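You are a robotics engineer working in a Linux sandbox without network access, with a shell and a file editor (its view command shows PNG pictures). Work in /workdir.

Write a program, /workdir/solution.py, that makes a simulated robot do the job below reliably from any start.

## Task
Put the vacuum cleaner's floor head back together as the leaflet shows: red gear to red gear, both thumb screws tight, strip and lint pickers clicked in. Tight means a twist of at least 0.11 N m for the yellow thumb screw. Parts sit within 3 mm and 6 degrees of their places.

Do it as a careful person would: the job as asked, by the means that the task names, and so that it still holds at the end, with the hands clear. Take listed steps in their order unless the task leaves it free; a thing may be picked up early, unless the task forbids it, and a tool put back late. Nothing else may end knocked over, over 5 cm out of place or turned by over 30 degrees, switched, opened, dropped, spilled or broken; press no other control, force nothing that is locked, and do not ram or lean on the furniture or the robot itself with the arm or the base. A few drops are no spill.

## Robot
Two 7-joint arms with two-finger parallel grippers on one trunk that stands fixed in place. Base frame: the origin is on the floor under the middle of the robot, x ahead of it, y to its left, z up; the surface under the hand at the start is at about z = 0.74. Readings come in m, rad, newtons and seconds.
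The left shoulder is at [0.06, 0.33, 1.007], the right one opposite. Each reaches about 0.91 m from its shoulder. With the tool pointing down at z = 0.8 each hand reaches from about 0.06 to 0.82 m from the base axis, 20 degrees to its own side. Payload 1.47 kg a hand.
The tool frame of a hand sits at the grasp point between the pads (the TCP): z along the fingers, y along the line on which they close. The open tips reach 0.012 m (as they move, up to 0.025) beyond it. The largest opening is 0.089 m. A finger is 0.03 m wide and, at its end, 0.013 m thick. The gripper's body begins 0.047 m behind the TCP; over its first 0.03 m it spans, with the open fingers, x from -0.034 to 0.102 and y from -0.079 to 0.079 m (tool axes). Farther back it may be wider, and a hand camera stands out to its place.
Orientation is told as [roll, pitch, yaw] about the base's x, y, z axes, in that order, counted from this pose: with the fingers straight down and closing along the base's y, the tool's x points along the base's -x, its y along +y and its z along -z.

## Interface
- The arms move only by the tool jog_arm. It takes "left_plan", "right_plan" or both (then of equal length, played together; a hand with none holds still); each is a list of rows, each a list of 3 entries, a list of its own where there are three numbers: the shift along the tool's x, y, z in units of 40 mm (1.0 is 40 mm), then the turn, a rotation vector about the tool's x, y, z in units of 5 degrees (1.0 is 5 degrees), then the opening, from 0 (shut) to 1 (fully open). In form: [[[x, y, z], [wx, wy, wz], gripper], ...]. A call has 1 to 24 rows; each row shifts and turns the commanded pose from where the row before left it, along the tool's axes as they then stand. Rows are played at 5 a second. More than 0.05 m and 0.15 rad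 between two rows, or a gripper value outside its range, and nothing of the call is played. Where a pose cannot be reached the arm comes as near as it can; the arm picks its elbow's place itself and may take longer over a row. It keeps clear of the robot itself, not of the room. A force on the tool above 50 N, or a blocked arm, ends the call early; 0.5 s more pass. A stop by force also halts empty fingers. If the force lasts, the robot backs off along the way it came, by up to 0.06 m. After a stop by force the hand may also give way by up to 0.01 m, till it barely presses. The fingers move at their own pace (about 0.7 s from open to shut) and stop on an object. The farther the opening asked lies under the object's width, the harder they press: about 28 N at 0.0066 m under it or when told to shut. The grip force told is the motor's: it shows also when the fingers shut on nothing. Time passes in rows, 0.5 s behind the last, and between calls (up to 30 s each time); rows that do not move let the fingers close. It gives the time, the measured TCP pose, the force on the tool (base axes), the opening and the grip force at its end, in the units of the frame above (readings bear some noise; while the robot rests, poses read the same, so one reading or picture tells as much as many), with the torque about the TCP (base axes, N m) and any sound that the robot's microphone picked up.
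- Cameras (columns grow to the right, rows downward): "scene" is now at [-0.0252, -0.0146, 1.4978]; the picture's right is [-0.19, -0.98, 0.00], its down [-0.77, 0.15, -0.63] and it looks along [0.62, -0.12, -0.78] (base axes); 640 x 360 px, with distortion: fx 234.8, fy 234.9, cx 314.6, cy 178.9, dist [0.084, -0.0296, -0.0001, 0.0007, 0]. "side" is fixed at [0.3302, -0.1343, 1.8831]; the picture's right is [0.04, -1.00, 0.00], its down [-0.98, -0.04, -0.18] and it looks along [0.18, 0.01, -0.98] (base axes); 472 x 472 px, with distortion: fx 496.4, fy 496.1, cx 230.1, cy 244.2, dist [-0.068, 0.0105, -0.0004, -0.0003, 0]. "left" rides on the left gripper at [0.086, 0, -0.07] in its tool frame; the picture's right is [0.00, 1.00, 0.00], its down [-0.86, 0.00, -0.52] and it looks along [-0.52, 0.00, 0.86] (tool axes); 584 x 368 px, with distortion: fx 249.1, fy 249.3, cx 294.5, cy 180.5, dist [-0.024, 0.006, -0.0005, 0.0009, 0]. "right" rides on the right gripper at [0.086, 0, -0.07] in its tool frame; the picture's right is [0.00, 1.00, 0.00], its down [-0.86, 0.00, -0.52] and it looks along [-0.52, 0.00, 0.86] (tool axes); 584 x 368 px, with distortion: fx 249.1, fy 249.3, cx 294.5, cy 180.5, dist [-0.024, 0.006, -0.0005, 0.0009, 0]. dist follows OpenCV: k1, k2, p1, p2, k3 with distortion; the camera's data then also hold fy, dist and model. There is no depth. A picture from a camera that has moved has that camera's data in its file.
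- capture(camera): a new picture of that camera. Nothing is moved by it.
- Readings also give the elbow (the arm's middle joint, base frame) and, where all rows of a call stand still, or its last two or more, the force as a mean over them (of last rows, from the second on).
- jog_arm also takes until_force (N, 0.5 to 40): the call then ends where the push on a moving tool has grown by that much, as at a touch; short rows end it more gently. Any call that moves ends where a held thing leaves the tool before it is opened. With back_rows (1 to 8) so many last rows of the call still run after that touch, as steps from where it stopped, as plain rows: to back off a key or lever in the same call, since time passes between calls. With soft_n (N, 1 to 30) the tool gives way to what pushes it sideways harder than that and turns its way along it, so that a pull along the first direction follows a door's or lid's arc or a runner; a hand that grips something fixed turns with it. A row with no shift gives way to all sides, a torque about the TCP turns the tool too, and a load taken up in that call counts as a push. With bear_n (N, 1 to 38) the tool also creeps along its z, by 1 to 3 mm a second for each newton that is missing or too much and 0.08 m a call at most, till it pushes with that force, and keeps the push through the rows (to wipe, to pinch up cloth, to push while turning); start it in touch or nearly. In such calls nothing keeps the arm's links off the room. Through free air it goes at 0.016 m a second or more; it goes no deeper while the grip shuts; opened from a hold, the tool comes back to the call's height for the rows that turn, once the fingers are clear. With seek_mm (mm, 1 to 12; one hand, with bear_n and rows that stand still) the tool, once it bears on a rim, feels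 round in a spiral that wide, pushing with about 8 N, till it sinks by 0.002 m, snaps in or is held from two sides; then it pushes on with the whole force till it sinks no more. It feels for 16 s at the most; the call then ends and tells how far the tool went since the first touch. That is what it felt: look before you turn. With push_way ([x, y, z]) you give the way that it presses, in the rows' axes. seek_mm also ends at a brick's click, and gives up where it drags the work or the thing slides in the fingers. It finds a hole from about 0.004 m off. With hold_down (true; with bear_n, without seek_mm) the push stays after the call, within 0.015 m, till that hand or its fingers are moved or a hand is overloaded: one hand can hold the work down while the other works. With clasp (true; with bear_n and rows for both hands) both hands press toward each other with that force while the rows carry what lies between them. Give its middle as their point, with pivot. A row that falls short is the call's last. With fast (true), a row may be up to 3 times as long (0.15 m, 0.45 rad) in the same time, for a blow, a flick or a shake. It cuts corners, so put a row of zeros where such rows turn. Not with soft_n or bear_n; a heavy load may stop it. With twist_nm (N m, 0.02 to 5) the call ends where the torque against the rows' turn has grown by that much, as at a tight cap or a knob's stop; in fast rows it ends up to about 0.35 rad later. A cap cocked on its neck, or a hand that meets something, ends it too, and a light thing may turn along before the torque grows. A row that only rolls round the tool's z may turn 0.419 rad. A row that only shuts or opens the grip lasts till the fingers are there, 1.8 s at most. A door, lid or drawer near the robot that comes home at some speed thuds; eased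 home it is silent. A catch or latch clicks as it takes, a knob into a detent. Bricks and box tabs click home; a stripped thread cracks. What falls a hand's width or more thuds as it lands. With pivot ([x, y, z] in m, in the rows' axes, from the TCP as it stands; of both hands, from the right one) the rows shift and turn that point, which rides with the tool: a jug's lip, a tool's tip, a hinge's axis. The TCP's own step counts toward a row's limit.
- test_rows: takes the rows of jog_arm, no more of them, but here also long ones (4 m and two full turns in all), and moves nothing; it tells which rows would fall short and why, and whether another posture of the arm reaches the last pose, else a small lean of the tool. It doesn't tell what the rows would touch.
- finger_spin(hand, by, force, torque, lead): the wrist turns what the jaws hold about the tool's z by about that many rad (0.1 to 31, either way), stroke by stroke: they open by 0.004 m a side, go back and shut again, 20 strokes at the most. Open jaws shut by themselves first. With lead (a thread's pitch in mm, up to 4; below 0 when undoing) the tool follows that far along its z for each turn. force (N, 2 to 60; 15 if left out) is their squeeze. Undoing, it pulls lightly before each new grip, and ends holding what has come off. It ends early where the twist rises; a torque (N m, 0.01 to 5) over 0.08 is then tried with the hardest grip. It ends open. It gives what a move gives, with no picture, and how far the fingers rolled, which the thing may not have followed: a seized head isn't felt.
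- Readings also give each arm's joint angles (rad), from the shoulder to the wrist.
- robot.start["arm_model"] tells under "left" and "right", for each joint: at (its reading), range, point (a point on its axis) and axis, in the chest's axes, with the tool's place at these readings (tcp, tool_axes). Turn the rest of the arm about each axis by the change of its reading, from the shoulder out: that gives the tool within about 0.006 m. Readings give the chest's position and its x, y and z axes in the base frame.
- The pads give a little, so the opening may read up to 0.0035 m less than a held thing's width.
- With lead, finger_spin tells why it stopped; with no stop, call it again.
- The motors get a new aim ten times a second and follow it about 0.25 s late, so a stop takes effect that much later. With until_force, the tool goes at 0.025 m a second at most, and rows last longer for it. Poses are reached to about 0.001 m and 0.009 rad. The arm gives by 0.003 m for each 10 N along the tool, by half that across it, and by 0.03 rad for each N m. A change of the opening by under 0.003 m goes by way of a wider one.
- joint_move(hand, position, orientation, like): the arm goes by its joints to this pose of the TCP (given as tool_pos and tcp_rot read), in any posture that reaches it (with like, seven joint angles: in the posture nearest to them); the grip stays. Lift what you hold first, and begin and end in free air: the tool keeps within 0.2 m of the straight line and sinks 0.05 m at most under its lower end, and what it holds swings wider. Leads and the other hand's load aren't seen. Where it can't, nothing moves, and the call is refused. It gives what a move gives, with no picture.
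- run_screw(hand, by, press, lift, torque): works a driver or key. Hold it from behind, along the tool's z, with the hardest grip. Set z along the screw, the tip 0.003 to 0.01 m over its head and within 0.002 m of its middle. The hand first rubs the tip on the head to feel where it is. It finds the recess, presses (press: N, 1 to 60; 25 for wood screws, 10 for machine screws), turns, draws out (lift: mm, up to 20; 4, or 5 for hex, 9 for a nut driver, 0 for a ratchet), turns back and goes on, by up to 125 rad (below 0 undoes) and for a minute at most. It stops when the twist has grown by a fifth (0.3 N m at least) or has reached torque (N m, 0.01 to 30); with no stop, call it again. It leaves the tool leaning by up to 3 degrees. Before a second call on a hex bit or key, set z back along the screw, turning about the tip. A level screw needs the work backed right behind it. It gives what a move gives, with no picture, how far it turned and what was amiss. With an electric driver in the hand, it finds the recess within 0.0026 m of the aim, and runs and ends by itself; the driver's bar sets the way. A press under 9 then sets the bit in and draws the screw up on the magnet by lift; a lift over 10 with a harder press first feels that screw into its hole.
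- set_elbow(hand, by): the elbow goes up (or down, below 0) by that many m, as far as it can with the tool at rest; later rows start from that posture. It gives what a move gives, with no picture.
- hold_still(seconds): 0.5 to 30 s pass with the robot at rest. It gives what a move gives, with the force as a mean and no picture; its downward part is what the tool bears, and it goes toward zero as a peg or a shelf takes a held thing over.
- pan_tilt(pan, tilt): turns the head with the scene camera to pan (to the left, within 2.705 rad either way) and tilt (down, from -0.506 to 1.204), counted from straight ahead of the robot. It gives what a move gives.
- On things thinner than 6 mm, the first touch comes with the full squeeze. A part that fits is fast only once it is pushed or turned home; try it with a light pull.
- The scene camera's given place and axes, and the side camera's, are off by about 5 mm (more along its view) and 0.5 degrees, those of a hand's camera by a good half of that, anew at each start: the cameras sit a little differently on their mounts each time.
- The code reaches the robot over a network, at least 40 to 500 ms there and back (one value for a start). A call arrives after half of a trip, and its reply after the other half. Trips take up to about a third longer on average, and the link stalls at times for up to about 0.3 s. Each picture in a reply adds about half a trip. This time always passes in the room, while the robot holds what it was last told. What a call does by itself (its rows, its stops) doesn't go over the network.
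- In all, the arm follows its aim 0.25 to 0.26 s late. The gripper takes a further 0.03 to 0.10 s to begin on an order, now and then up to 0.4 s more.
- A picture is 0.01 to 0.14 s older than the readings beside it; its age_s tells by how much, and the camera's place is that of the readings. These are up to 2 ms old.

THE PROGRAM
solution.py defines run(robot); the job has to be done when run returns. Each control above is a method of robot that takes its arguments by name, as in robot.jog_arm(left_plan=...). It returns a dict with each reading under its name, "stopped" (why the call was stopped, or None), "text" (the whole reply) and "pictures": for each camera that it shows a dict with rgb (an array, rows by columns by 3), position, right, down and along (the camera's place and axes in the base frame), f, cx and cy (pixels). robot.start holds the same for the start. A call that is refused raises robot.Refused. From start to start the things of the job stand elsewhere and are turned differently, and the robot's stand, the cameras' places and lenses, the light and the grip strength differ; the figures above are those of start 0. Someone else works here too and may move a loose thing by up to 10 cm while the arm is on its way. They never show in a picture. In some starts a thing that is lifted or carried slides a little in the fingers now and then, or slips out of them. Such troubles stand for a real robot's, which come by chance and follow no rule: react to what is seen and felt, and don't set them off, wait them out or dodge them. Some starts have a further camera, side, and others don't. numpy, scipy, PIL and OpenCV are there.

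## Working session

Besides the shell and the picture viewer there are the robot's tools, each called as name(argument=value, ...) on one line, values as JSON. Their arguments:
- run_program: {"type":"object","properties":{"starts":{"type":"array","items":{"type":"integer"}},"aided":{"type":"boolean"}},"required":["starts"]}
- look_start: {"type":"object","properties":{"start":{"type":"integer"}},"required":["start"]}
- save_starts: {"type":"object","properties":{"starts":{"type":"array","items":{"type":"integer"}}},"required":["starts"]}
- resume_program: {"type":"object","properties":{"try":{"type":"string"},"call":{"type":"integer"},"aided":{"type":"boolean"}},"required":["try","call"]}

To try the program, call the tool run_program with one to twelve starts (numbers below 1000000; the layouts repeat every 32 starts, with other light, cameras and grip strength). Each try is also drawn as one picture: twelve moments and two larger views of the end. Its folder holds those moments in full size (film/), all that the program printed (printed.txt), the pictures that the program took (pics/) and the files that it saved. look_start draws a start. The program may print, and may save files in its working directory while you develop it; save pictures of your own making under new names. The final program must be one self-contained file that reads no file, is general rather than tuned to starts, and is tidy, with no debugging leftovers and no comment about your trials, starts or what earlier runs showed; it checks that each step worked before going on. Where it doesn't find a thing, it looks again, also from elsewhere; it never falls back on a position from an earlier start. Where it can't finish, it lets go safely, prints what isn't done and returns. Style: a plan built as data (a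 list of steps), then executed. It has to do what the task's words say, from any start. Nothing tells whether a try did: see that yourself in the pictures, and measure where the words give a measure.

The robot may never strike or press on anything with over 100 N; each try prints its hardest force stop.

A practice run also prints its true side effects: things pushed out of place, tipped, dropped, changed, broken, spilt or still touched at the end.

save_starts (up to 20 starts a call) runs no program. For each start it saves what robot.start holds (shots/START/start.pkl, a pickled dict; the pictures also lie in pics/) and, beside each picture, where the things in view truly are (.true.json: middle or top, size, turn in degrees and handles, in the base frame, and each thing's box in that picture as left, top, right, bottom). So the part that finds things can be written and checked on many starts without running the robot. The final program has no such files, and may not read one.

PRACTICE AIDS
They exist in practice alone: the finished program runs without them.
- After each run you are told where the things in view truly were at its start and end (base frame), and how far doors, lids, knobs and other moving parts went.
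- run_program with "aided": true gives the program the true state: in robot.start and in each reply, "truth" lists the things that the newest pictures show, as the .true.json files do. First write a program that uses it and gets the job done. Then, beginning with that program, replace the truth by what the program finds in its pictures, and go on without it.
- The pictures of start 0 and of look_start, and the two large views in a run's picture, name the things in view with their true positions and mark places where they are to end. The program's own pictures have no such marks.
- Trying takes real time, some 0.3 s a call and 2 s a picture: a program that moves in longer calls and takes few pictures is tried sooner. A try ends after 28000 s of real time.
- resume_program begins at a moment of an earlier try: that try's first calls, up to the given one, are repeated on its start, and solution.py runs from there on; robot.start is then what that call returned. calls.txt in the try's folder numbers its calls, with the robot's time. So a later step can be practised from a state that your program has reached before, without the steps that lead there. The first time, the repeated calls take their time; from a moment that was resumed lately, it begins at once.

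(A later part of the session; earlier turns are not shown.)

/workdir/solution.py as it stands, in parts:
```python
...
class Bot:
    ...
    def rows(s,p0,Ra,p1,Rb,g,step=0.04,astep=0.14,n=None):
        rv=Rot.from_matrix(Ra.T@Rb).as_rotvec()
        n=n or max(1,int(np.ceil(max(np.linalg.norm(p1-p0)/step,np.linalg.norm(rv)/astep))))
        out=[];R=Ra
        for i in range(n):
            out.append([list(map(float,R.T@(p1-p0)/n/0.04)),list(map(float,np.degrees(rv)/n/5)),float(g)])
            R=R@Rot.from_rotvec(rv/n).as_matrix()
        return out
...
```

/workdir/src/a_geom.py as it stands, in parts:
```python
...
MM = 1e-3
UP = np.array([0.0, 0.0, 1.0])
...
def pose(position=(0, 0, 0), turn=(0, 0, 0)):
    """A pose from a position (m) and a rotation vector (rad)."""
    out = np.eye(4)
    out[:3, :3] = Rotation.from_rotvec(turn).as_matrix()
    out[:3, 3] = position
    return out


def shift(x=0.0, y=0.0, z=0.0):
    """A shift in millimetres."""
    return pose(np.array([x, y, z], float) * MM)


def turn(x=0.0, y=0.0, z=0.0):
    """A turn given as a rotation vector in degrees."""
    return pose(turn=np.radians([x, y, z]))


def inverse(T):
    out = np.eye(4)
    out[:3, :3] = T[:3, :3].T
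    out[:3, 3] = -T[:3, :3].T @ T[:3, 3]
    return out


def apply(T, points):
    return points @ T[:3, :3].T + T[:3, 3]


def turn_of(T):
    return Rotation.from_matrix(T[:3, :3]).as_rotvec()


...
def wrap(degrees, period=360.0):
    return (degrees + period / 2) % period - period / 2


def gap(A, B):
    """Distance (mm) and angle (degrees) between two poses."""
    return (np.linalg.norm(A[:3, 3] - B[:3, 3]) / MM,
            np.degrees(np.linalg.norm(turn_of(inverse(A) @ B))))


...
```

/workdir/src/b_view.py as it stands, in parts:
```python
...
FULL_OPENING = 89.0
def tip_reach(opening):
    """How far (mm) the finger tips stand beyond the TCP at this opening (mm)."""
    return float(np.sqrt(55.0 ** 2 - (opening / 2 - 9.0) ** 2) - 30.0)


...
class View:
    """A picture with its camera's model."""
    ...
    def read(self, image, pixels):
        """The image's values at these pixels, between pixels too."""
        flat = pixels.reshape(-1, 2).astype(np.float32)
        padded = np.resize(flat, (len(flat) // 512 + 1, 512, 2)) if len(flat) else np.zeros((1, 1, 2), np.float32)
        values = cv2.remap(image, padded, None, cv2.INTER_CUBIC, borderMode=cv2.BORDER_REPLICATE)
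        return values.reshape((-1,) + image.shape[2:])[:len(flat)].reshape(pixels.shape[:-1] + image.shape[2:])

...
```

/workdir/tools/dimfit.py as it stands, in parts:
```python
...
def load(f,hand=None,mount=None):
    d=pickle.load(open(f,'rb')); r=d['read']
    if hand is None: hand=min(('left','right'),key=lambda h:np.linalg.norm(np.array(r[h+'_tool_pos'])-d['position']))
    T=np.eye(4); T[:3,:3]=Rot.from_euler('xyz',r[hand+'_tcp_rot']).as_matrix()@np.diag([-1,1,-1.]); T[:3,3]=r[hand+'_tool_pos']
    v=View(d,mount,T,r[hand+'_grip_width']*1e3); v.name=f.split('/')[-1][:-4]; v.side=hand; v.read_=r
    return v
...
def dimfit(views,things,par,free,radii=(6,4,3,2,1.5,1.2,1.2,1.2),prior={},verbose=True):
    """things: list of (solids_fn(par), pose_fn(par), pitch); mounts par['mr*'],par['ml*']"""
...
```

View /workdir/view/a.png

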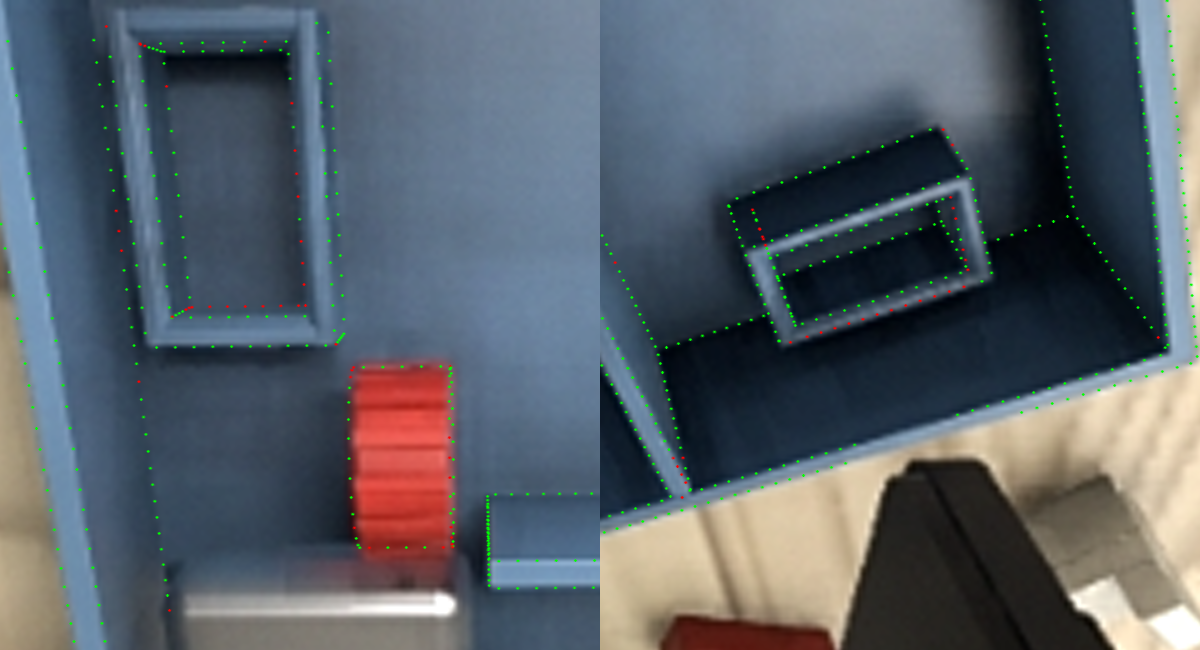

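```bash
cd /workdir; cat > tools/off.py <<'E'
exec(open('/workdir/tools/dimfit.py').read())
import glob
np.set_printoptions(precision=2,suppress=True,linewidth=150)
for pat in ('runs/005_start0/*.pkl','runs/004_start1/*.pkl'):
  V=[load(f) for f in sorted(glob.glob(pat))]
  for side in('right','left'):
    W=[v for v in V if v.side==side]
    if not W: continue
    A=np.vstack([np.c_[np.eye(3),v.tool[:3,:3]] for v in W]); b=np.concatenate([(v.told[:3,3]-apply(v.tool,np.array([.086,0,-.07])))*1e3 for v in W])
    x=np.linalg.lstsq(np.vstack([A,np.eye(6)[3:]*0.05]),np.r_[b,0,0,0],rcond=None)[0]
    print(pat,side,x,'res',(b-A@x).std())
    if side=='right' and '005' in pat:
      for v,r in zip(W,b.reshape(-1,3)): print('  ',v.name,v.tool[:3,3],r)
for s in range(0,12):
    d=pickle.load(open(f'shots/{s}/start.pkl','rb'))
    print(s,*[ (np.array(d['pictures'][h]['position'])-d[h+'_tool_pos']-[-.086,0,.07])*1e3 for h in('left','right')],*[(np.array(d['arm_model'][h]['tcp'])+[0,0,1.007]-d[h+'_tool_pos'])*1e3 for h in('left','right')],d['pictures']['right']['f'],d['pictures']['left']['f'],d['pictures']['right']['rgb'].shape,d['pictures']['right']['along'])
E
python3 tools/off.py
```

```text
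runs/005_start0/*.pkl right [-0.37  0.15  1.34  0.4   0.04 -0.05] res 0.14330054611331142
   H_o0 [ 0.57 -0.21  0.83] [-0.6   0.26  1.4 ]
   H_o1 [ 0.57 -0.12  0.84] [-0.44  0.24  1.4 ]
   H_o2 [ 0.57 -0.04  0.83] [-0.74  0.14  1.5 ]
   H_s0 [ 0.52 -0.19  0.84] [-0.58  0.7   1.42]
   H_s1 [ 0.53 -0.06  0.83] [-0.82 -0.24  1.31]
   H_t0 [ 0.59 -0.21  0.82] [-0.78  0.35  1.63]
   H_t1 [ 0.59 -0.12  0.82] [-0.68  0.15  1.33]
   H_t2 [ 0.59 -0.06  0.82] [-0.48 -0.05  1.73]
   H_top [ 0.59 -0.12  0.88] [-0.88 -0.25  1.53]
   So_o [ 0.59 -0.5   0.85] [-0.5   0.53  1.43]
   So_o2 [ 0.56 -0.52  0.84] [-0.82  0.3   1.02]
   So_top [ 0.6  -0.56  0.86] [-0.38  0.57  1.53]
   St_0 [ 0.75 -0.22  0.84] [-0.9   0.17  1.3 ]
   St_1 [ 0.75 -0.12  0.84] [-0.8   0.28  1.46]
   St_top [ 0.7  -0.11  0.85] [-0.69 -0.03  1.61]
runs/005_start0/*.pkl left [-0.75 -0.51  0.67  0.29 -0.09  0.01] res 0.14465989152873268
runs/004_start1/*.pkl right [-0.91  0.42  2.94  0.36 -0.12  2.14] res 0.33406075410116093
0 [-1.1 -0.5  0.5] [-0.6  0.1  1.5] [-0.2 -0.1 -0. ] [ 0.2 -0.1 -0.1] 249.1 249.1 (368, 584, 3) [ 0.52  0.   -0.85]
1 [-0.8  0.1  0.6] [-0.6  0.2  1. ] [-0.1  0.3  0.2] [0.1 0.  0.1] 249.1 249.1 (368, 584, 3) [ 0.52 -0.   -0.86]
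2 [-0.   0.7  0.5] [-0.8  0.2  0.7] [-0.1  0.1 -0.1] [ 0.2  0.3 -0. ] 249.1 249.1 (368, 584, 3) [ 0.52  0.   -0.86]
3 [-1.3  0.5  0.8] [-0.1  0.7  1.7] [-0.3  0.1  0.1] [0.3 0.1 0.1] 249.1 249.1 (368, 584, 3) [ 0.52  0.   -0.86]
4 [-0.   0.4  0.5] [0.3 0.  1.4] [-0.1  0.1 -0.1] [ 0.1  0.2 -0.1] 249.1 249.1 (368, 584, 3) [ 0.52 -0.   -0.86]
5 [ 0.3 -0.3  0.6] [-0.4  0.   1. ] [0.  0.3 0. ] [0.1 0.2 0. ] 249.1 249.1 (368, 584, 3) [ 0.52 -0.   -0.85]
6 [-0.4 -0.7  0.7] [-0.8 -0.4  1.3] [0.  0.  0.2] [ 0.1 -0.2 -0.2] 249.1 249.1 (368, 584, 3) [ 0.52 -0.   -0.86]
7 [-0.5 -0.8  0.3] [-0.7 -0.2  1.3] [-0.2  0.  -0.2] [ 0.1  0.  -0.1] 249.1 249.1 (368, 584, 3) [ 0.52 -0.   -0.85]
8 [ 0.5 -0.2  0.4] [ 0.  -0.4  1.3] [ 0.  -0.1 -0.1] [0.  0.  0.1] 249.1 249.1 (368, 584, 3) [ 0.52  0.   -0.86]
9 [0.6 0.  0.6] [ 0.  -0.5  1.1] [ 0.   0.1 -0. ] [ 0.1  0.1 -0. ] 249.1 249.1 (368, 584, 3) [ 0.52  0.   -0.86]
10 [0.2 0.5 0.4] [0.3 0.  1. ] [-0.2  0.  -0.1] [ 0.1  0.2 -0. ] 249.1 249.1 (368, 584, 3) [ 0.52 -0.   -0.85]
11 [-0.1 -0.8  0.5] [-0.6 -0.4  1.2] [0.  0.  0.2] [-0.1  0.1  0. ] 249.1 249.1 (368, 584, 3) [ 0.52  0.   -0.86]
```

```bash
cd /workdir; cat > tools/fit_h3.py <<'E'
__name__='x'
exec(open('/workdir/tools/fit_h.py').read())
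par=pickle.load(open('view/h2.pkl','rb')); par['fr']=0
V=[load(f) for f in sorted(glob.glob('/workdir/runs/005_start0/H_*.pkl'))]
th=[(housing,lambda p:shift(p['X'],p['Y'],p['Z'])@turn(z=p['A']),2)]
NOM=np.eye(4); NOM[:3,:3]=Rot.from_rotvec(np.radians([-24.5,-24.43,87.52])).as_matrix(); NOM[:3,3]=[.086,0,-.07]
print(NOM.round(4))
for v in V: v.t0=v.told.copy()
for mode in ('cam','tool','mix','toolpos_camrot'):
    for v in V:
        t=v.tool@NOM
        if mode=='cam': v.told=v.t0
        if mode=='tool': v.told=t
        if mode=='mix': v.told=t@pose((inverse(t)@v.t0)[:3,3]/2,turn_of(inverse(t)@v.t0)/2)
        if mode=='toolpos_camrot':
            v.told=v.t0.copy(); v.told[:3,3]=v.tool[:3,3]-v.t0[:3,:3]@inverse(NOM)[:3,3]
    print(mode); p=dimfit(V,th,par,['X','Y','Z','A']+[f'mr{i}' for i in range(6)],radii=(3,2,1.5,1.2))
    D=[]
    for v in V:
        q=dimfit([v],th,p,['X','Y','Z','A'],radii=(1.5,),verbose=False); D.append([q[k]-p[k] for k in 'XYZA'])
    print('  per-view sd',np.std(D,0).round(3))
E
time python3 tools/fit_h3.py
```

```text
[[ 9.000e-04 -8.552e-01 -5.184e-01  8.600e-02]
 [ 1.000e+00  5.000e-04  9.000e-04  0.000e+00]
 [-5.000e-04 -5.184e-01  8.552e-01 -7.000e-02]
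 [ 0.000e+00  0.000e+00  0.000e+00  1.000e+00]]
cam
n 15785 med|r| 0.189 in 0.92
X=513.06, Y=-123.19, Z=740.01, A=-84.85, mr0=1.30, mr1=1.93, mr2=1.63, mr3=0.02, mr4=-0.17, mr5=0.18
  per-view sd [0.078 0.096 0.104 0.018]
tool
n 15802 med|r| 0.238 in 0.92
X=513.34, Y=-123.34, Z=738.69, A=-84.88, mr0=1.53, mr1=1.70, mr2=1.43, mr3=0.07, mr4=-0.21, mr5=0.20
  per-view sd [0.108 0.129 0.144 0.022]
mix
n 15799 med|r| 0.195 in 0.93
X=513.21, Y=-123.26, Z=739.35, A=-84.86, mr0=1.40, mr1=1.82, mr2=1.54, mr3=0.04, mr4=-0.19, mr5=0.19
  per-view sd [0.084 0.062 0.109 0.014]
toolpos_camrot
n 15781 med|r| 0.241 in 0.92
X=513.48, Y=-123.34, Z=738.63, A=-84.87, mr0=1.54, mr1=1.86, mr2=1.56, mr3=0.09, mr4=-0.23, mr5=0.19
  per-view sd [0.104 0.154 0.113 0.026]
real	0m55.407s
user	0m55.344s
sys	0m0.116s
```

```bash
cd /workdir
python3 - <<'E'
import cv2,numpy as np
ims=[]
for s in range(32):
    im=cv2.imread(f'shots/{s}/pics/000_left.png'); r=cv2.imread(f'shots/{s}/pics/000_right.png')
    o=[]
    for i in (im,r):
        g=i.astype('f').mean(2); e=np.percentile(np.abs(cv2.Laplacian(g,cv2.CV_32F)),99.5)/np.percentile(np.hypot(*np.gradient(g)),99.5)
        n=np.median(np.abs(g-cv2.blur(g,(3,3)))[330:360,:100]); o.append(f'{np.median(i[100:220].reshape(-1,3),0)[::-1].astype(int)} sh{e:.2f} n{n:.1f}')
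    print(s,*o)
    im=cv2.resize(im[:280],None,fx=.6,fy=.6,interpolation=cv2.INTER_AREA); cv2.putText(im,str(s),(3,16),0,.6,(0,0,255),2); ims.append(im)
cv2.imwrite('view/a.png',np.vstack([np.hstack(ims[i:i+4]) for i in range(0,32,4)]))
E
```

```text
0 [160 146 120] sh1.40 n1.2 [151 140 117] sh1.88 n0.8
1 [127 114  90] sh1.13 n1.1 [122 106  86] sh1.41 n0.7
2 [145 126  97] sh1.15 n1.1 [129 113  92] sh1.34 n0.6
3 [141 130 106] sh1.94 n1.2 [155 139 115] sh1.52 n0.7
4 [129 120 102] sh1.65 n4.2 [92 88 81] sh1.58 n0.6
5 [156 144 121] sh0.89 n2.1 [132 124 109] sh1.03 n0.5
6 [138 127 107] sh1.07 n1.3 [101  92  81] sh1.34 n0.5
7 [173 157 125] sh1.59 n0.9 [162 144 116] sh1.65 n0.7
8 [140 129 104] sh1.21 n2.0 [114 104  87] sh1.56 n0.7
9 [139 127 102] sh1.13 n0.9 [113 103  84] sh1.41 n0.6
10 [150 133 100] sh1.29 n2.5 [131 109  80] sh1.66 n0.6
11 [173 149 112] sh0.82 n1.2 [133 113  84] sh2.02 n0.6
12 [128 111  86] sh0.76 n0.9 [122 111  96] sh1.88 n0.7
13 [150 128  98] sh0.84 n1.6 [149 129 104] sh0.90 n0.6
14 [155 149 121] sh0.86 n1.7 [131 126 109] sh1.43 n0.6
15 [122 108  80] sh1.19 n0.9 [115 106  86] sh1.15 n0.6
16 [161 140 109] sh1.05 n2.3 [123 108  89] sh1.08 n0.8
17 [154 140 111] sh1.18 n2.9 [100  90  75] sh1.54 n0.7
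18 [103  87  72] sh1.79 n1.4 [119 104  81] sh1.25 n0.5
19 [163 156 136] sh1.09 n1.2 [161 146 125] sh0.92 n0.7
20 [126 103  76] sh0.86 n1.0 [122 102  75] sh1.17 n0.6
21 [158 138 109] sh0.83 n1.2 [116 100  79] sh1.60 n0.5
22 [147 129 100] sh0.89 n1.2 [111  96  78] sh1.49 n0.5
23 [206 181 139] sh1.58 n1.3 [138 121  97] sh1.93 n1.4
24 [154 134 111] sh0.97 n0.9 [129 118 102] sh1.01 n0.5
25 [142 126  98] sh0.73 n0.7 [99 87 72] sh1.53 n0.8
26 [140 124 101] sh1.40 n1.4 [137 116  93] sh1.26 n0.7
27 [121 102  75] sh1.20 n1.1 [107  97  76] sh1.75 n0.6
28 [181 153 109] sh1.30 n2.3 [140 121  93] sh0.91 n0.6
29 [152 139 111] sh1.57 n2.2 [127 113  87] sh1.13 n0.8
30 [134 124 107] sh1.45 n1.0 [126 115  96] sh2.00 n0.7
31 [138 117  87] sh1.00 n1.1 [105  93  73] sh0.94 n0.5
```

View /workdir/view/a.png

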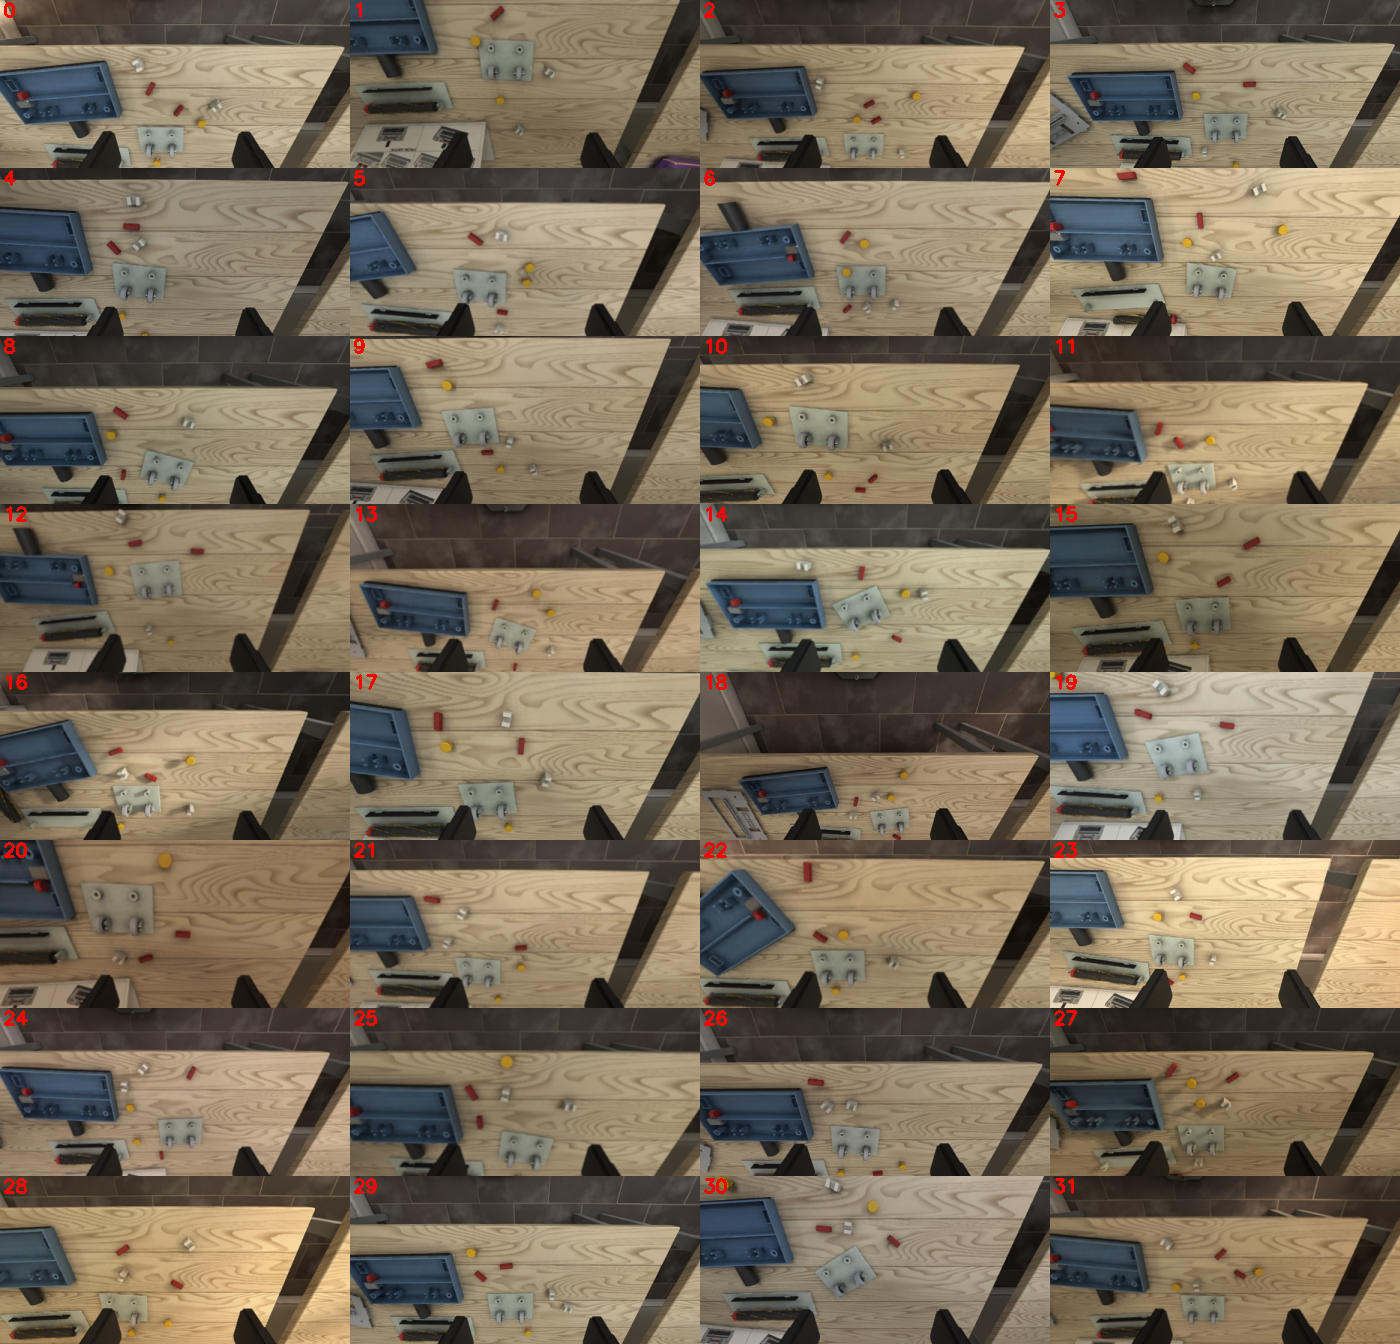

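```bash
cd /workdir; cat > src/d_arm.py <<'E'


# ------------------------------------------------------------------ moving an arm

class Trouble(Exception):
    """A step went otherwise than planned."""


TOOL_DOWN = turn(y=180)
CAMERA = shift(86.35, 0, -70.05) @ turn(y=-31.22) @ turn(z=90)
WRIST_BEHIND, WRIST_ASIDE, ARM_LENGTH = 0.247, 0.076, 0.640


def tool_pose(position, yaw=0.0, pitch=0.0, roll=0.0):
    """A tool pose; with no pitch and roll the fingers point down."""
    return pose(position) @ turn(z=yaw) @ turn(x=roll, y=pitch) @ TOOL_DOWN


def yaw_and_lean(T):
    """Splits a tool's orientation into its yaw and a lean about a level axis (degrees)."""
    x, y, z, w = Rotation.from_matrix((T @ TOOL_DOWN)[:3, :3]).as_quat()
    yaw = wrap(np.degrees(2 * np.arctan2(z, w)))
    return yaw, np.degrees(turn_of(turn(z=-yaw) @ T @ TOOL_DOWN))[:2]


def moved(T, by):
    """The pose shifted in the base frame (m)."""
    return pose(by) @ T


def raised(T, millimetres):
    return moved(T, UP * millimetres * MM)


class Arm:
    """One arm with its gripper and camera. Poses are in the frame that its camera reports in."""

    def __init__(self, robot, side):
        self.robot, self.side = robot, side
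        self.reply = robot.start
        self.shoulder = (np.array(robot.start['chest position']) + np.array(robot.start['chest axes']).T
                         @ robot.start['arm_model'][side]['point'][0])
        self.aim, self.doubt = self._measured(), 1.0
        self.offset = np.zeros(3)
        self.mount = np.eye(4)
        self.asked = min(self.opening, FULL_OPENING)

    # -- readings

    def reading(self, name):
        return self.reply[f'{self.side}_{name}']

    def _measured(self):
        return (pose(self.reading('tool_pos'), Rotation.from_euler('xyz', self.reading('tcp_rot')).as_rotvec())
                @ TOOL_DOWN)

    @property
    def pose(self):
        return moved(self._measured(), self.offset)

    @property
    def opening(self):
        return self.reading('grip_width') / MM

    @property
    def force(self):
        return np.array(self.reply.get(f'{self.side}_mean force', self.reading('force')))

    def call(self, name, **arguments):
        self.reply = getattr(self.robot, name)(**arguments)
        return self.reply

    def resync(self):
        """After a call that ended by itself, the aim is known only from the reading."""
        self.aim, self.doubt = self._measured(), 1.0

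    def look(self):
        """A picture from the hand's camera at rest."""
        self.play([self.aim] * 2)
        picture = self.call('capture', camera=self.side)['pictures'][self.side]
        view = View(picture, self.mount, np.eye(4), self.opening)
        view.tool = view.told @ inverse(CAMERA)
        self.offset += 0.6 * (view.tool[:3, 3] - self.pose[:3, 3])
        return view

    # -- reach

    def overreach(self, T):
        """By how much (m) the wrist would be too far from the shoulder."""
        flange = T[:3, 3] - WRIST_BEHIND * T[:3, 2] - self.shoulder
        axial = flange @ T[:3, 2]
        return np.hypot(axial, np.linalg.norm(flange - axial * T[:3, 2]) - WRIST_ASIDE) - ARM_LENGTH

    def drawn_in(self, T):
        """The pose, drawn level toward the shoulder as far as the reach demands."""
        inward = (self.shoulder - T[:3, 3]) * (1, 1, 0)
        for _ in range(4):
            T = moved(T, inward / np.linalg.norm(inward) * max(self.overreach(T), 0))
        return T

    def _wrist_turn(self, goal):
        """The change of yaw toward the goal that keeps the last joint within its range."""
        here = self.aim
        change = wrap(yaw_and_lean(goal)[0] - yaw_and_lean(here)[0])
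        bearings = [np.degrees(np.arctan2(*(T[:3, 3] - self.shoulder)[1::-1])) for T in (here, goal)]
        sense = np.sign(self.robot.start['arm_model'][self.side]['axis'][6]
                        @ np.array(self.robot.start['arm_model'][self.side]['tool_axes'][2]))
        joint = np.degrees(self.reading('joint angles')[6])
        return sorted((change - 360, change, change + 360),
                      key=lambda c: abs(joint - sense * (c - bearings[1] + bearings[0])))[:2]

    # -- rows

    @staticmethod
    def line(start, goal, step=40.0, spin=None):
        """Poses along the straight way, about step (mm) apart; spin is the change of yaw."""
        (yaw, lean), (last_yaw, last_lean) = yaw_and_lean(start), yaw_and_lean(goal)
        spin = wrap(last_yaw - yaw) if spin is None else spin
        count = int(np.ceil(max(gap(start, goal)[0] / step,
                                np.hypot(spin, np.linalg.norm(last_lean - lean)) / 8.0, 1e-6)))
        return [tool_pose(start[:3, 3] + t * (goal[:3, 3] - start[:3, 3]), yaw + t * spin,
                          *(lean + t * (last_lean - lean))[::-1]) for t in np.arange(1, count + 1) / count]

    def _rows(self, aims):
        steps = [inverse(a) @ b for a, b in zip([self.aim] + aims, aims)]
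        return [[(s[:3, 3] / 0.04).tolist(), (np.degrees(turn_of(s)) / 5).tolist(), self.asked / FULL_OPENING]
                for s in steps]

    def play(self, aims, **options):
        """Plays the aims as rows. Returns why it was stopped, or None."""
        for first in range(0, len(aims), 24):
            chunk = aims[first:first + 24]
            moving = gap(self.aim, chunk[-1])[0] > 1.0
            reply = self.call('jog_arm', **{f'{self.side}_plan': self._rows(chunk)}, **options)
            self.aim = chunk[-1]
            distance, angle = gap(self.aim, self._measured())
            if reply['stopped'] or 'bear_n' in options or 'soft_n' in options or distance > 8 or angle > 2:
                self.resync()
            elif moving:
                self._learn_aim(distance)
            if reply['stopped']:
                return reply['stopped']
        return None

    def _learn_aim(self, distance):
        if distance < 2.5 and np.linalg.norm(self.force) < 2.5:
            gain = self.doubt / (self.doubt + 0.5)
            error = inverse(self.aim) @ self._measured()
            self.aim = self.aim @ pose(gain * error[:3, 3], gain * turn_of(error))
            self.doubt = self.doubt * (1 - gain) + 0.01

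    def move(self, goal, step=40.0, **options):
        """Goes straight to the goal. Returns why it was stopped, or None."""
        return self.play(self.line(self.aim, moved(goal, -self.offset), step), **options)

    def _falls_short(self, aims):
        aims = aims[::-1][::len(aims) // 24 + 1][::-1]
        return 'would fall short' in self.robot.test_rows(**{f'{self.side}_plan': self._rows(aims)})['text']

    def route(self, goal, height, then=()):
        """Aims that lead over the given height to the goal, or None if the arm cannot follow."""
        goal = moved(goal, -self.offset)
        up = self.drawn_in(moved(self.aim, UP * max(height - self.aim[2, 3], 0)))
        over = self.drawn_in(moved(goal, UP * max(height - goal[2, 3], 0)))
        for spin in self._wrist_turn(goal):
            if abs(spin) > 350:
                continue
            aims = self.line(self.aim, up) if gap(self.aim, up)[0] > 1 else []
            aims += [self.drawn_in(T) for T in self.line(up, over, 38.0, spin)]
            aims += self.line(over, goal, 25.0) if gap(over, goal)[0] > 1 else []
            if not self._falls_short(aims + [moved(T, -self.offset) for T in then]):
                return aims
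        return None

    def travel(self, goal, height, then=()):
        """Goes over the given height to the goal; False, without moving, if it is out of reach."""
        aims = self.route(goal, height, then) if self.overreach(goal) < 0.004 else None
        if aims is None:
            return False
        stopped = self.play(aims)
        if stopped:
            raise Trouble(f'the {self.side} arm was stopped on its way: {stopped}')
        return True

    def settle(self, goal, within=0.3, tries=5):
        """Corrects the tool's place until its reading is level with the goal within so many mm."""
        self.move(goal, 10.0)
        for _ in range(tries):
            error = goal[:3, 3] - self.pose[:3, 3]
            if np.linalg.norm(error[:2]) < within * MM and abs(error[2]) < 2 * within * MM + 0.3 * MM:
                break
            self.play([moved(self.aim, 0.7 * error)])

    def grip(self, opening):
        """Sets the fingers to this opening (mm) and waits for them."""
        self.asked = float(np.clip(opening, 0, FULL_OPENING))
        self.play([self.aim])
        return self.opening


def viewpoint(target, distance, yaw=0.0, slant=31.2):
    """The tool pose whose camera looks at the target from this far, slanting from the vertical."""
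    camera = tool_pose((0, 0, 0), yaw, 31.2 - slant) @ CAMERA
    camera[:3, 3] = target - distance * camera[:3, 2]
    return camera @ inverse(CAMERA)
E
cat > exp/dev.py <<'E'

import pickle
_look=Arm.look
_N=[0]
def _dev_look(self,name=None):
    v=_look(self); _N[0]+=1
    d=dict(self.reply['pictures'][self.side]); d['read']={k:x for k,x in self.reply.items() if k not in('pictures','arm_model','truth')}; d['truth']=self.reply.get('truth'); d['mount']=self.mount; d['side']=self.side
    v.name=name or f'v{_N[0]:03d}'
    pickle.dump(d,open(v.name+'.pkl','wb'))
    return v
Arm.look=_dev_look
def TR(robot,n):
    return [t for t in robot.start['truth'] if t['name']==n]
def st(a,tag=''):
    r=a.reply; y,l=yaw_and_lean(a.pose)
    print(tag,'t',r['t'],np.round(a.pose[:3,3]*1e3,1),'yaw %.1f'%y,np.round(l,1),'F',np.round(a.force,1),'T',a.reading('wrist_torque'),'w %.1f'%a.opening,a.reading('finger_force'),r['stopped'] or '',[l for l in r['text'].split('\n') if not l.startswith(('t:','left_','right_','chest','head pan','left joints','right joints'))] or '')
E
cat > exp/e4.py <<'E'
def run(robot):
    L,R=Arm(robot,'left'),Arm(robot,'right')
    def view(a,name,tg,dist,yaw,slant):
        g=viewpoint(np.array(tg),dist,yaw,slant)
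        ok=a.travel(g,0.84)
        if ok: a.look(name)
        print(name,ok,np.round(gap(a.pose,g),1),a.reply['t'],np.round(a.reading('joint angles'),1))
    H=np.array([0.430,-0.116,0.765])
    L.travel(tool_pose((0.35,0.35,0.95),20),0.9)
    for i,(y,s,d) in enumerate([(0,0,.2),(0,35,.2),(-90,30,.2),(-170,30,.2),(-260,30,.2),(-60,55,.2)]): view(R,f'RH{i}',H,d,y,s)
    S=np.array([0.524,-0.445,0.748]); 
    for i,(y,s,d) in enumerate([(-107,0,.2),(-107,45,.18),(-17,45,.18),(-197,45,.18),(-287,45,.18)]): view(R,f'RS{i}',S,d,y,s)
    ax=np.array([np.cos(np.radians(163)),np.sin(np.radians(163)),0]); ay=np.array([-ax[1],ax[0],0])
    for i,(o,y,s,d) in enumerate([(.035*ay,-107,5,.145),(.035*ay,-107,55,.16),(.1*ax,-17,50,.16),(-.1*ax,-197,50,.16),(.1*ax+.02*ay,-287,50,.16)]): view(R,f'RSc{i}',S+o,d,y,s)
    T=np.array([0.645,-0.154,0.755])
    for i,(o,y,s,d) in enumerate([(0,5,25,.22),(-.09,5,45,.17),(.09,5,45,.17),(-.09,-60,45,.17),(.06,-60,45,.17),(-.09,65,45,.17)]): view(R,f'RT{i}',T+[0,o,0],d,y,s)
    for i,(o,y,s,d) in enumerate([(-.1,0,45,.17),(0,0,45,.22),(.1,10,50,.17)]): view(R,f'RR{i}',np.array([.731,-.09+o,.755]),d,y,s)
    R.travel(tool_pose((0.35,-0.4,0.95),-20),0.9)
    for i,(y,s,d) in enumerate([(0,0,.2),(0,35,.2),(90,30,.2),(180,30,.2),(270,30,.2),(280,55,.2)]): view(L,f'LH{i}',H,d,y,s)
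    W=np.array([0.595,0.137,0.76])
    for i,(y,s,d) in enumerate([(-8,10,.16),(-8,50,.16),(82,50,.16),(172,40,.16),(262,50,.16)]): view(L,f'LW{i}',W,d,y,s)
    for n,c,y0,z in (('B',[.344,.252,.755],27,.14),('Y',[.426,.317,.753],20,.14),('P',[.409,.124,.747],3,.14)):
        for i,(y,s) in enumerate([(0,10),(0,52),(90,52),(135,45)]): view(L,f'L{n}{i}',c,z+0.01*(n=='P'),y+y0,s)
E
cat src/a_geom.py src/b_view.py src/d_arm.py exp/dev.py exp/e4.py > solution.py; python3 -c "
exec(open('solution.py').read()); print(CAMERA.round(4)); print(yaw_and_lean(tool_pose((0,0,0),100,20,5)))"
```

```text
[[ 0.     -0.8552 -0.5183  0.0864]
 [ 1.      0.      0.      0.    ]
 [ 0.     -0.5183  0.8552 -0.07  ]
 [ 0.      0.      0.      1.    ]]
(np.float64(100.0), array([ 5., 20.]))
```

run_program(starts=[7])

```text
start 7: the program crashed; ended at 6 s after 6 calls; force stops 0; side effects: none; picture: runs/007_start7/film.png
truly, at the start (base frame, m): vacuum head housing middle [0.459, -0.116, 0.757], turned -91.0 degrees; brush roller middle [0.731, -0.09, 0.755], turned 91.0 degrees; sole plate middle [0.524, -0.445, 0.749], turned 163.0 degrees; white bearing block middle [0.344, 0.252, 0.755], turned 27.0 degrees; grey wheel middle [0.609, 0.17, 0.768], turned -98.0 degrees; white bearing block middle [0.492, 0.16, 0.755], turned 25.0 degrees; grey wheel middle [0.598, 0.101, 0.768], turned -98.0 degrees; rubber strip middle [0.615, -0.156, 0.754], turned -85.0 degrees; yellow thumb screw middle [0.457, 0.091, 0.752], turned 48.0 degrees; red lint picker middle [0.409, 0.124, 0.747], turned -177.0 degrees; yellow thumb screw middle [0.426, 0.317, 0.752], turned 163.0 degrees; red lint picker middle [0.32, -0.019, 0.747], turned 94.0 degrees; wheel holder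 middle [0.58, 0.139, 0.755], turned -98.0 degrees; roller stand middle [0.645, -0.154, 0.756], turned -85.0 degrees
truly, at the end (base frame, m): vacuum head housing middle [0.459, -0.116, 0.757], turned -91.0 degrees; brush roller middle [0.731, -0.09, 0.755], turned 91.0 degrees; sole plate middle [0.524, -0.445, 0.749], turned 163.0 degrees; white bearing block middle [0.344, 0.252, 0.755], turned 27.0 degrees; grey wheel middle [0.609, 0.17, 0.768], turned -98.0 degrees; white bearing block middle [0.492, 0.16, 0.755], turned 25.0 degrees; grey wheel middle [0.598, 0.101, 0.768], turned -98.0 degrees; rubber strip middle [0.615, -0.156, 0.754], turned -85.0 degrees; yellow thumb screw middle [0.457, 0.091, 0.752], turned 48.0 degrees; red lint picker middle [0.409, 0.124, 0.747], turned -177.0 degrees; yellow thumb screw middle [0.426, 0.317, 0.752], turned 163.0 degrees; red lint picker middle [0.32, -0.019, 0.747], turned 94.0 degrees; roller stand middle [0.645, -0.154, 0.756], turned -85.0 degrees; wheel holder middle [0.58, 0.139, 0.755], turned -98.0 degrees; leaflet middle [0.843, -0.174, 0.873], turned -94.0 degrees
Traceback (most recent call last):
  File "solution.py", line 540, in run
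    for i,(y,s,d) in enumerate([(0,0,.2),(0,35,.2),(-90,30,.2),(-170,30,.2),(-260,30,.2),(-60,55,.2)]): view(R,f'RH{i}',H,d,y,s)
                                                                                                        ~~~~^^^^^^^^^^^^^^^^^^^^
  File "solution.py", line 536, in view
    if ok: a.look(name)
           ~~~~~~^^^^^^
  File "solution.py", line 520, in _dev_look
    v=_look(self); _N[0]+=1
  File "solution.py", line 390, in look
    view = View(picture, self.mount, np.eye(4), self.opening)
                                                ^^^^^^^^^^^^
  File "solution.py", line 372, in opening
    return self.reading('grip_width') / MM
           ~~~~~~~~~~~~^^^^^^^^^^^^^^
  File "solution.py", line 360, in reading
    return self.reply[f'{self.side}_{name}']
           ~~~~~~~~~~^^^^^^^^^^^^^^^^^^^^^^^
KeyError: 'right_grip_width'
```

```bash
cd /workdir; cat $(ls -d runs/* | tail -1)/printed.txt | head -24
```

```text
Traceback (most recent call last):
  File "solution.py", line 540, in run
    for i,(y,s,d) in enumerate([(0,0,.2),(0,35,.2),(-90,30,.2),(-170,30,.2),(-260,30,.2),(-60,55,.2)]): view(R,f'RH{i}',H,d,y,s)
                                                                                                        ~~~~^^^^^^^^^^^^^^^^^^^^
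  File "solution.py", line 536, in view
    if ok: a.look(name)
           ~~~~~~^^^^^^
  File "solution.py", line 520, in _dev_look
    v=_look(self); _N[0]+=1
  File "solution.py", line 390, in look
    view = View(picture, self.mount, np.eye(4), self.opening)
                                                ^^^^^^^^^^^^
  File "solution.py", line 372, in opening
    return self.reading('grip_width') / MM
           ~~~~~~~~~~~~^^^^^^^^^^^^^^
  File "solution.py", line 360, in reading
    return self.reply[f'{self.side}_{name}']
           ~~~~~~~~~~^^^^^^^^^^^^^^^^^^^^^^^
KeyError: 'right_grip_width'
```

```bash
cd /workdir; python3 - <<'E'
s=open('src/d_arm.py').read()
s=s.replace("""        picture = self.call('capture', camera=self.side)['pictures'][self.side]
""","""        picture = self.robot.capture(camera=self.side)['pictures'][self.side]
""")
open('src/d_arm.py','w').write(s)
s=open('exp/dev.py').read()
s=s.replace("""    v=_look(self); _N[0]+=1
    d=dict(self.reply['pictures'][self.side]); d['read']={k:x for k,x in self.reply.items() if k not in('pictures','arm_model','truth')}; d['truth']=self.reply.get('truth');""","""    v=_look(self); _N[0]+=1
    if _N[0]==1: print(_LAST[0]['text'])
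    d=dict(_LAST[0]['pictures'][self.side]); d['read']={k:x for k,x in self.reply.items() if k not in('pictures','arm_model','truth')}; d['truth']=_LAST[0].get('truth');""")
s=s.replace("_N=[0]\n","""_N=[0]; _LAST=[None]
class Spy:
    def __init__(s,r): s.__dict__['r']=r
    def __getattr__(s,k): return getattr(s.r,k)
    def capture(s,**k):
        _LAST[0]=s.r.capture(**k); return _LAST[0]
_init=Arm.__init__
def _dev_init(self,robot,*a,**k): _init(self,Spy(robot),*a,**k)
Arm.__init__=_dev_init
""")
open('exp/dev.py','w').write(s)
E
cat src/a_geom.py src/b_view.py src/d_arm.py exp/dev.py exp/e4.py > solution.py
```

```text
(no output)
```

run_program(starts=[7])

```text
start 7: the program ran to its end; ended at 281 s after 206 calls; force stops 0; side effects: none; picture: runs/008_start7/film.png
truly, at the start (base frame, m): vacuum head housing middle [0.459, -0.116, 0.757], turned -91.0 degrees; brush roller middle [0.731, -0.09, 0.755], turned 91.0 degrees; sole plate middle [0.524, -0.445, 0.749], turned 163.0 degrees; white bearing block middle [0.344, 0.252, 0.755], turned 27.0 degrees; grey wheel middle [0.609, 0.17, 0.768], turned -98.0 degrees; white bearing block middle [0.492, 0.16, 0.755], turned 25.0 degrees; grey wheel middle [0.598, 0.101, 0.768], turned -98.0 degrees; rubber strip middle [0.615, -0.156, 0.754], turned -85.0 degrees; yellow thumb screw middle [0.457, 0.091, 0.752], turned 48.0 degrees; red lint picker middle [0.409, 0.124, 0.747], turned -177.0 degrees; yellow thumb screw middle [0.426, 0.317, 0.752], turned 163.0 degrees; red lint picker middle [0.32, -0.019, 0.747], turned 94.0 degrees; wheel holder middle [0.58, 0.139, 0.755], turned -98.0 degrees; roller stand middle [0.645, -0.154, 0.756], turned -85.0 degrees
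truly, at the end (base frame, m): vacuum head housing middle [0.459, -0.116, 0.757], turned -91.0 degrees; brush roller middle [0.731, -0.09, 0.755], turned 91.0 degrees; sole plate middle [0.524, -0.445, 0.749], turned 163.0 degrees; white bearing block middle [0.344, 0.252, 0.755], turned 27.0 degrees; white bearing block middle [0.492, 0.16, 0.755], turned 25.0 degrees; grey wheel middle [0.598, 0.101, 0.768], turned -98.0 degrees; rubber strip middle [0.615, -0.156, 0.754], turned -85.0 degrees; yellow thumb screw middle [0.457, 0.091, 0.752], turned 48.0 degrees; red lint picker middle [0.409, 0.124, 0.747], turned -177.0 degrees; yellow thumb screw middle [0.426, 0.317, 0.752], turned 163.0 degrees; red lint picker middle [0.32, -0.019, 0.747], turned 94.0 degrees; wheel holder middle [0.58, 0.139, 0.755], turned -98.0 degrees; roller stand middle [0.645, -0.154, 0.756], turned -85.0 degrees
  2.1  0.5  0.9 -1.8]
RS2 True [0.6 0.3] 52.7 [ 1.3  1.2 -1.6  2.4  1.5  1.2  2.3]
RS3 True [0.4 0.2] 61.0 [ 0.7  1.  -1.3  1.7  0.9  1.4 -0.5]
RS4 True [1.  0.3] 66.3 [ 0.8  1.  -1.5  2.1  1.3  1.4  0.7]
RSc0 True [1.  0.3] 75.1 [ 0.3  0.7 -1.   2.   1.1  1.3 -2.6]
RSc1 True [0.5 0.3] 79.8 [ 1.1  1.  -1.3  2.1  0.7  0.9 -1.9]
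RSc2 True [0.5 0.2] 90.3 [ 1.6  1.5 -1.7  2.8  1.7  1.3  2.2]
RSc3 True [0.5 0.2] 98.9 [ 0.3  1.3 -1.3  1.   1.1  1.8 -0.4]
RSc4 True [0.6 0.3] 104.3 [ 1.   1.2 -1.7  2.4  1.4  1.7  0.4]
RT0 True [1.6 0.1] 109.0 [ 1.1  1.4 -1.7  1.4  1.4  1.8  2.7]
RT1 True [0.7 0.2] 112.4 [ 1.3  1.5 -1.7  1.9  1.7  1.5  2.4]
RT2 True [1.4 0.2] 116.2 [ 1.4  1.6 -1.7  1.7  1.6  1.5  2.8]
RT3 True [0.4 0.3] 127.3 [ 1.3  1.6 -1.7  1.7  1.4  1.5 -2.5]
RT4 True [0.6 0.3] 131.2 [ 1.3  1.6 -1.7  1.4  1.4  1.5 -2.2]
RT5 True [1.1 0.2] 140.8 [ 1.1  1.5 -1.6  1.8  1.7  1.7  1.3]
RR0 True [0.2 0.3] 145.4 [ 1.1  1.6 -1.7  1.5  1.7  1.4  2.7]
RR1 True [1.  0.2] 148.9 [ 1.3  1.5 -1.7  1.5  1.6  1.5  2.9]
RR2 True [1.3 0.2] 152.1 [ 1.2  1.6 -1.7  1.2  1.7  1.3  2.9]
LH0 True [1.1 0.3] 161.8 [ 0.7  1.  -0.1  0.8  0.4  1.7 -2.5]
LH1 True [0.6 0.3] 165.3 [ 1.1  0.4 -0.2  1.8  0.1  0.9 -2.3]
LH2 True [0.7 0.3] 170.2 [ 1.3  0.5 -0.5  1.7  0.3  1.  -0.9]
LH3 True [0.7 0.2] 175.0 [ 1.5  0.6 -0.7  1.7  0.5  1.   0.6]
LH4 True [1.  0.3] 179.9 [ 1.6  0.6 -0.8  1.7  0.5  1.   2.1]
LH5 True [0.9 0.1] 183.2 [ 1.5  0.3 -0.7  2.2  0.9  0.5  1.8]
LW0 True [1.4 0.3] 188.3 [ 0.7  1.1 -0.8  1.   0.7  1.7  3. ]
LW1 True [0.6 0.2] 192.4 [ 1.4  0.7 -1.1  2.1  1.   0.5  2.7]
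LW2 True [0.7 0.3] 202.9 [ 0.8  0.6 -0.3  1.7 -0.1  1.  -1.2]
LW3 True [0.6 0.3] 208.2 [ 0.7  0.7 -0.5  1.5  0.4  1.2 -0. ]
LW4 True [0.6 0.2] 213.4 [ 0.8  0.6 -0.7  1.8  0.9  1.   1.1]
LB0 True [0.6 0.2] 223.4 [ 1.   0.1 -0.9  2.5  0.3  0.9 -2.8]
LB1 True [0.5 0.3] 227.9 [ 0.5 -0.4 -0.2  3.  -1.   0.4 -1.5]
LB2 True [1.3 0.2] 233.3 [ 0.5 -0.1 -0.1  2.6 -0.3  0.9 -0.5]
LB3 True [0.5 0.4] 237.6 [ 0.4 -0.1 -0.1  2.7 -0.   0.8 -0. ]
LY0 True [0.6 0.2] 244.7 [ 0.4  0.3 -0.5  2.2  0.3  1.1 -3.1]
LY1 True [0.7 0.2] 249.2 [ 0.2 -0.1 -0.2  2.8 -1.   0.2 -1.9]
LY2 True [0.9 0.3] 254.8 [ 0.2  0.1 -0.   2.4 -0.4  0.8 -0.7]
LY3 True [0.1 0.2] 259.1 [ 0.1  0.1 -0.1  2.4 -0.1  0.9 -0.3]
LP0 True [0.2 0.2] 266.1 [ 0.3  0.4  0.1  2.1  0.2  1.  -2.8]
LP1 True [1.7 0.2] 270.7 [ 0.3 -0.   0.3  2.7 -0.9  0.2 -1.7]
LP2 True [1.  0.2] 276.3 [ 0.3  0.3  0.4  2.2 -0.4  1.  -0.5]
LP3 True [1.  0.3] 280.6 [ 0.3  0.2  0.3  2.2 -0.1  0.9 -0.1]
```

```bash
cd /workdir; cat $(ls -d runs/* | tail -1)/printed.txt | head -24
```

```text
taken
RH0 True [2.1 0.2] 5.5 [ 1.   0.6 -0.7  1.7  0.5  1.6 -3.1]
RH1 True [1.1 0.3] 9.0 [ 1.4 -0.1 -0.8  2.5 -0.2  0.7 -2.4]
RH2 True [0.6 0.1] 14.1 [ 1.3  0.  -0.7  2.3  0.1  0.8 -1.1]
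RH3 True [0.7 0.1] 18.6 [ 1.4  0.1 -0.9  2.3  0.1  0.8  0.3]
RH4 True [0.5 0.3] 23.5 [ 1.4 -0.  -0.9  2.4 -0.   0.8  1.9]
RH5 True [0.7 0.3] 32.0 [ 1.4  0.2 -0.6  2.3 -0.4  0.9 -1. ]
RS0 True [0.9 0.2] 38.4 [ 0.3  0.5 -1.   2.   1.   1.3 -2.4]
RS1 True [0.8 0.2] 42.2 [ 1.   0.7 -1.2  2.1  0.5  0.9 -1.8]
RS2 True [0.6 0.3] 52.7 [ 1.3  1.2 -1.6  2.4  1.5  1.2  2.3]
RS3 True [0.4 0.2] 61.0 [ 0.7  1.  -1.3  1.7  0.9  1.4 -0.5]
RS4 True [1.  0.3] 66.3 [ 0.8  1.  -1.5  2.1  1.3  1.4  0.7]
RSc0 True [1.  0.3] 75.1 [ 0.3  0.7 -1.   2.   1.1  1.3 -2.6]
RSc1 True [0.5 0.3] 79.8 [ 1.1  1.  -1.3  2.1  0.7  0.9 -1.9]
RSc2 True [0.5 0.2] 90.3 [ 1.6  1.5 -1.7  2.8  1.7  1.3  2.2]
RSc3 True [0.5 0.2] 98.9 [ 0.3  1.3 -1.3  1.   1.1  1.8 -0.4]
RSc4 True [0.6 0.3] 104.3 [ 1.   1.2 -1.7  2.4  1.4  1.7  0.4]
RT0 True [1.6 0.1] 109.0 [ 1.1  1.4 -1.7  1.4  1.4  1.8  2.7]
RT1 True [0.7 0.2] 112.4 [ 1.3  1.5 -1.7  1.9  1.7  1.5  2.4]
RT2 True [1.4 0.2] 116.2 [ 1.4  1.6 -1.7  1.7  1.6  1.5  2.8]
RT3 True [0.4 0.3] 127.3 [ 1.3  1.6 -1.7  1.7  1.4  1.5 -2.5]
RT4 True [0.6 0.3] 131.2 [ 1.3  1.6 -1.7  1.4  1.4  1.5 -2.2]
RT5 True [1.1 0.2] 140.8 [ 1.1  1.5 -1.6  1.8  1.7  1.7  1.3]
RR0 True [0.2 0.3] 145.4 [ 1.1  1.6 -1.7  1.5  1.7  1.4  2.7]
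```

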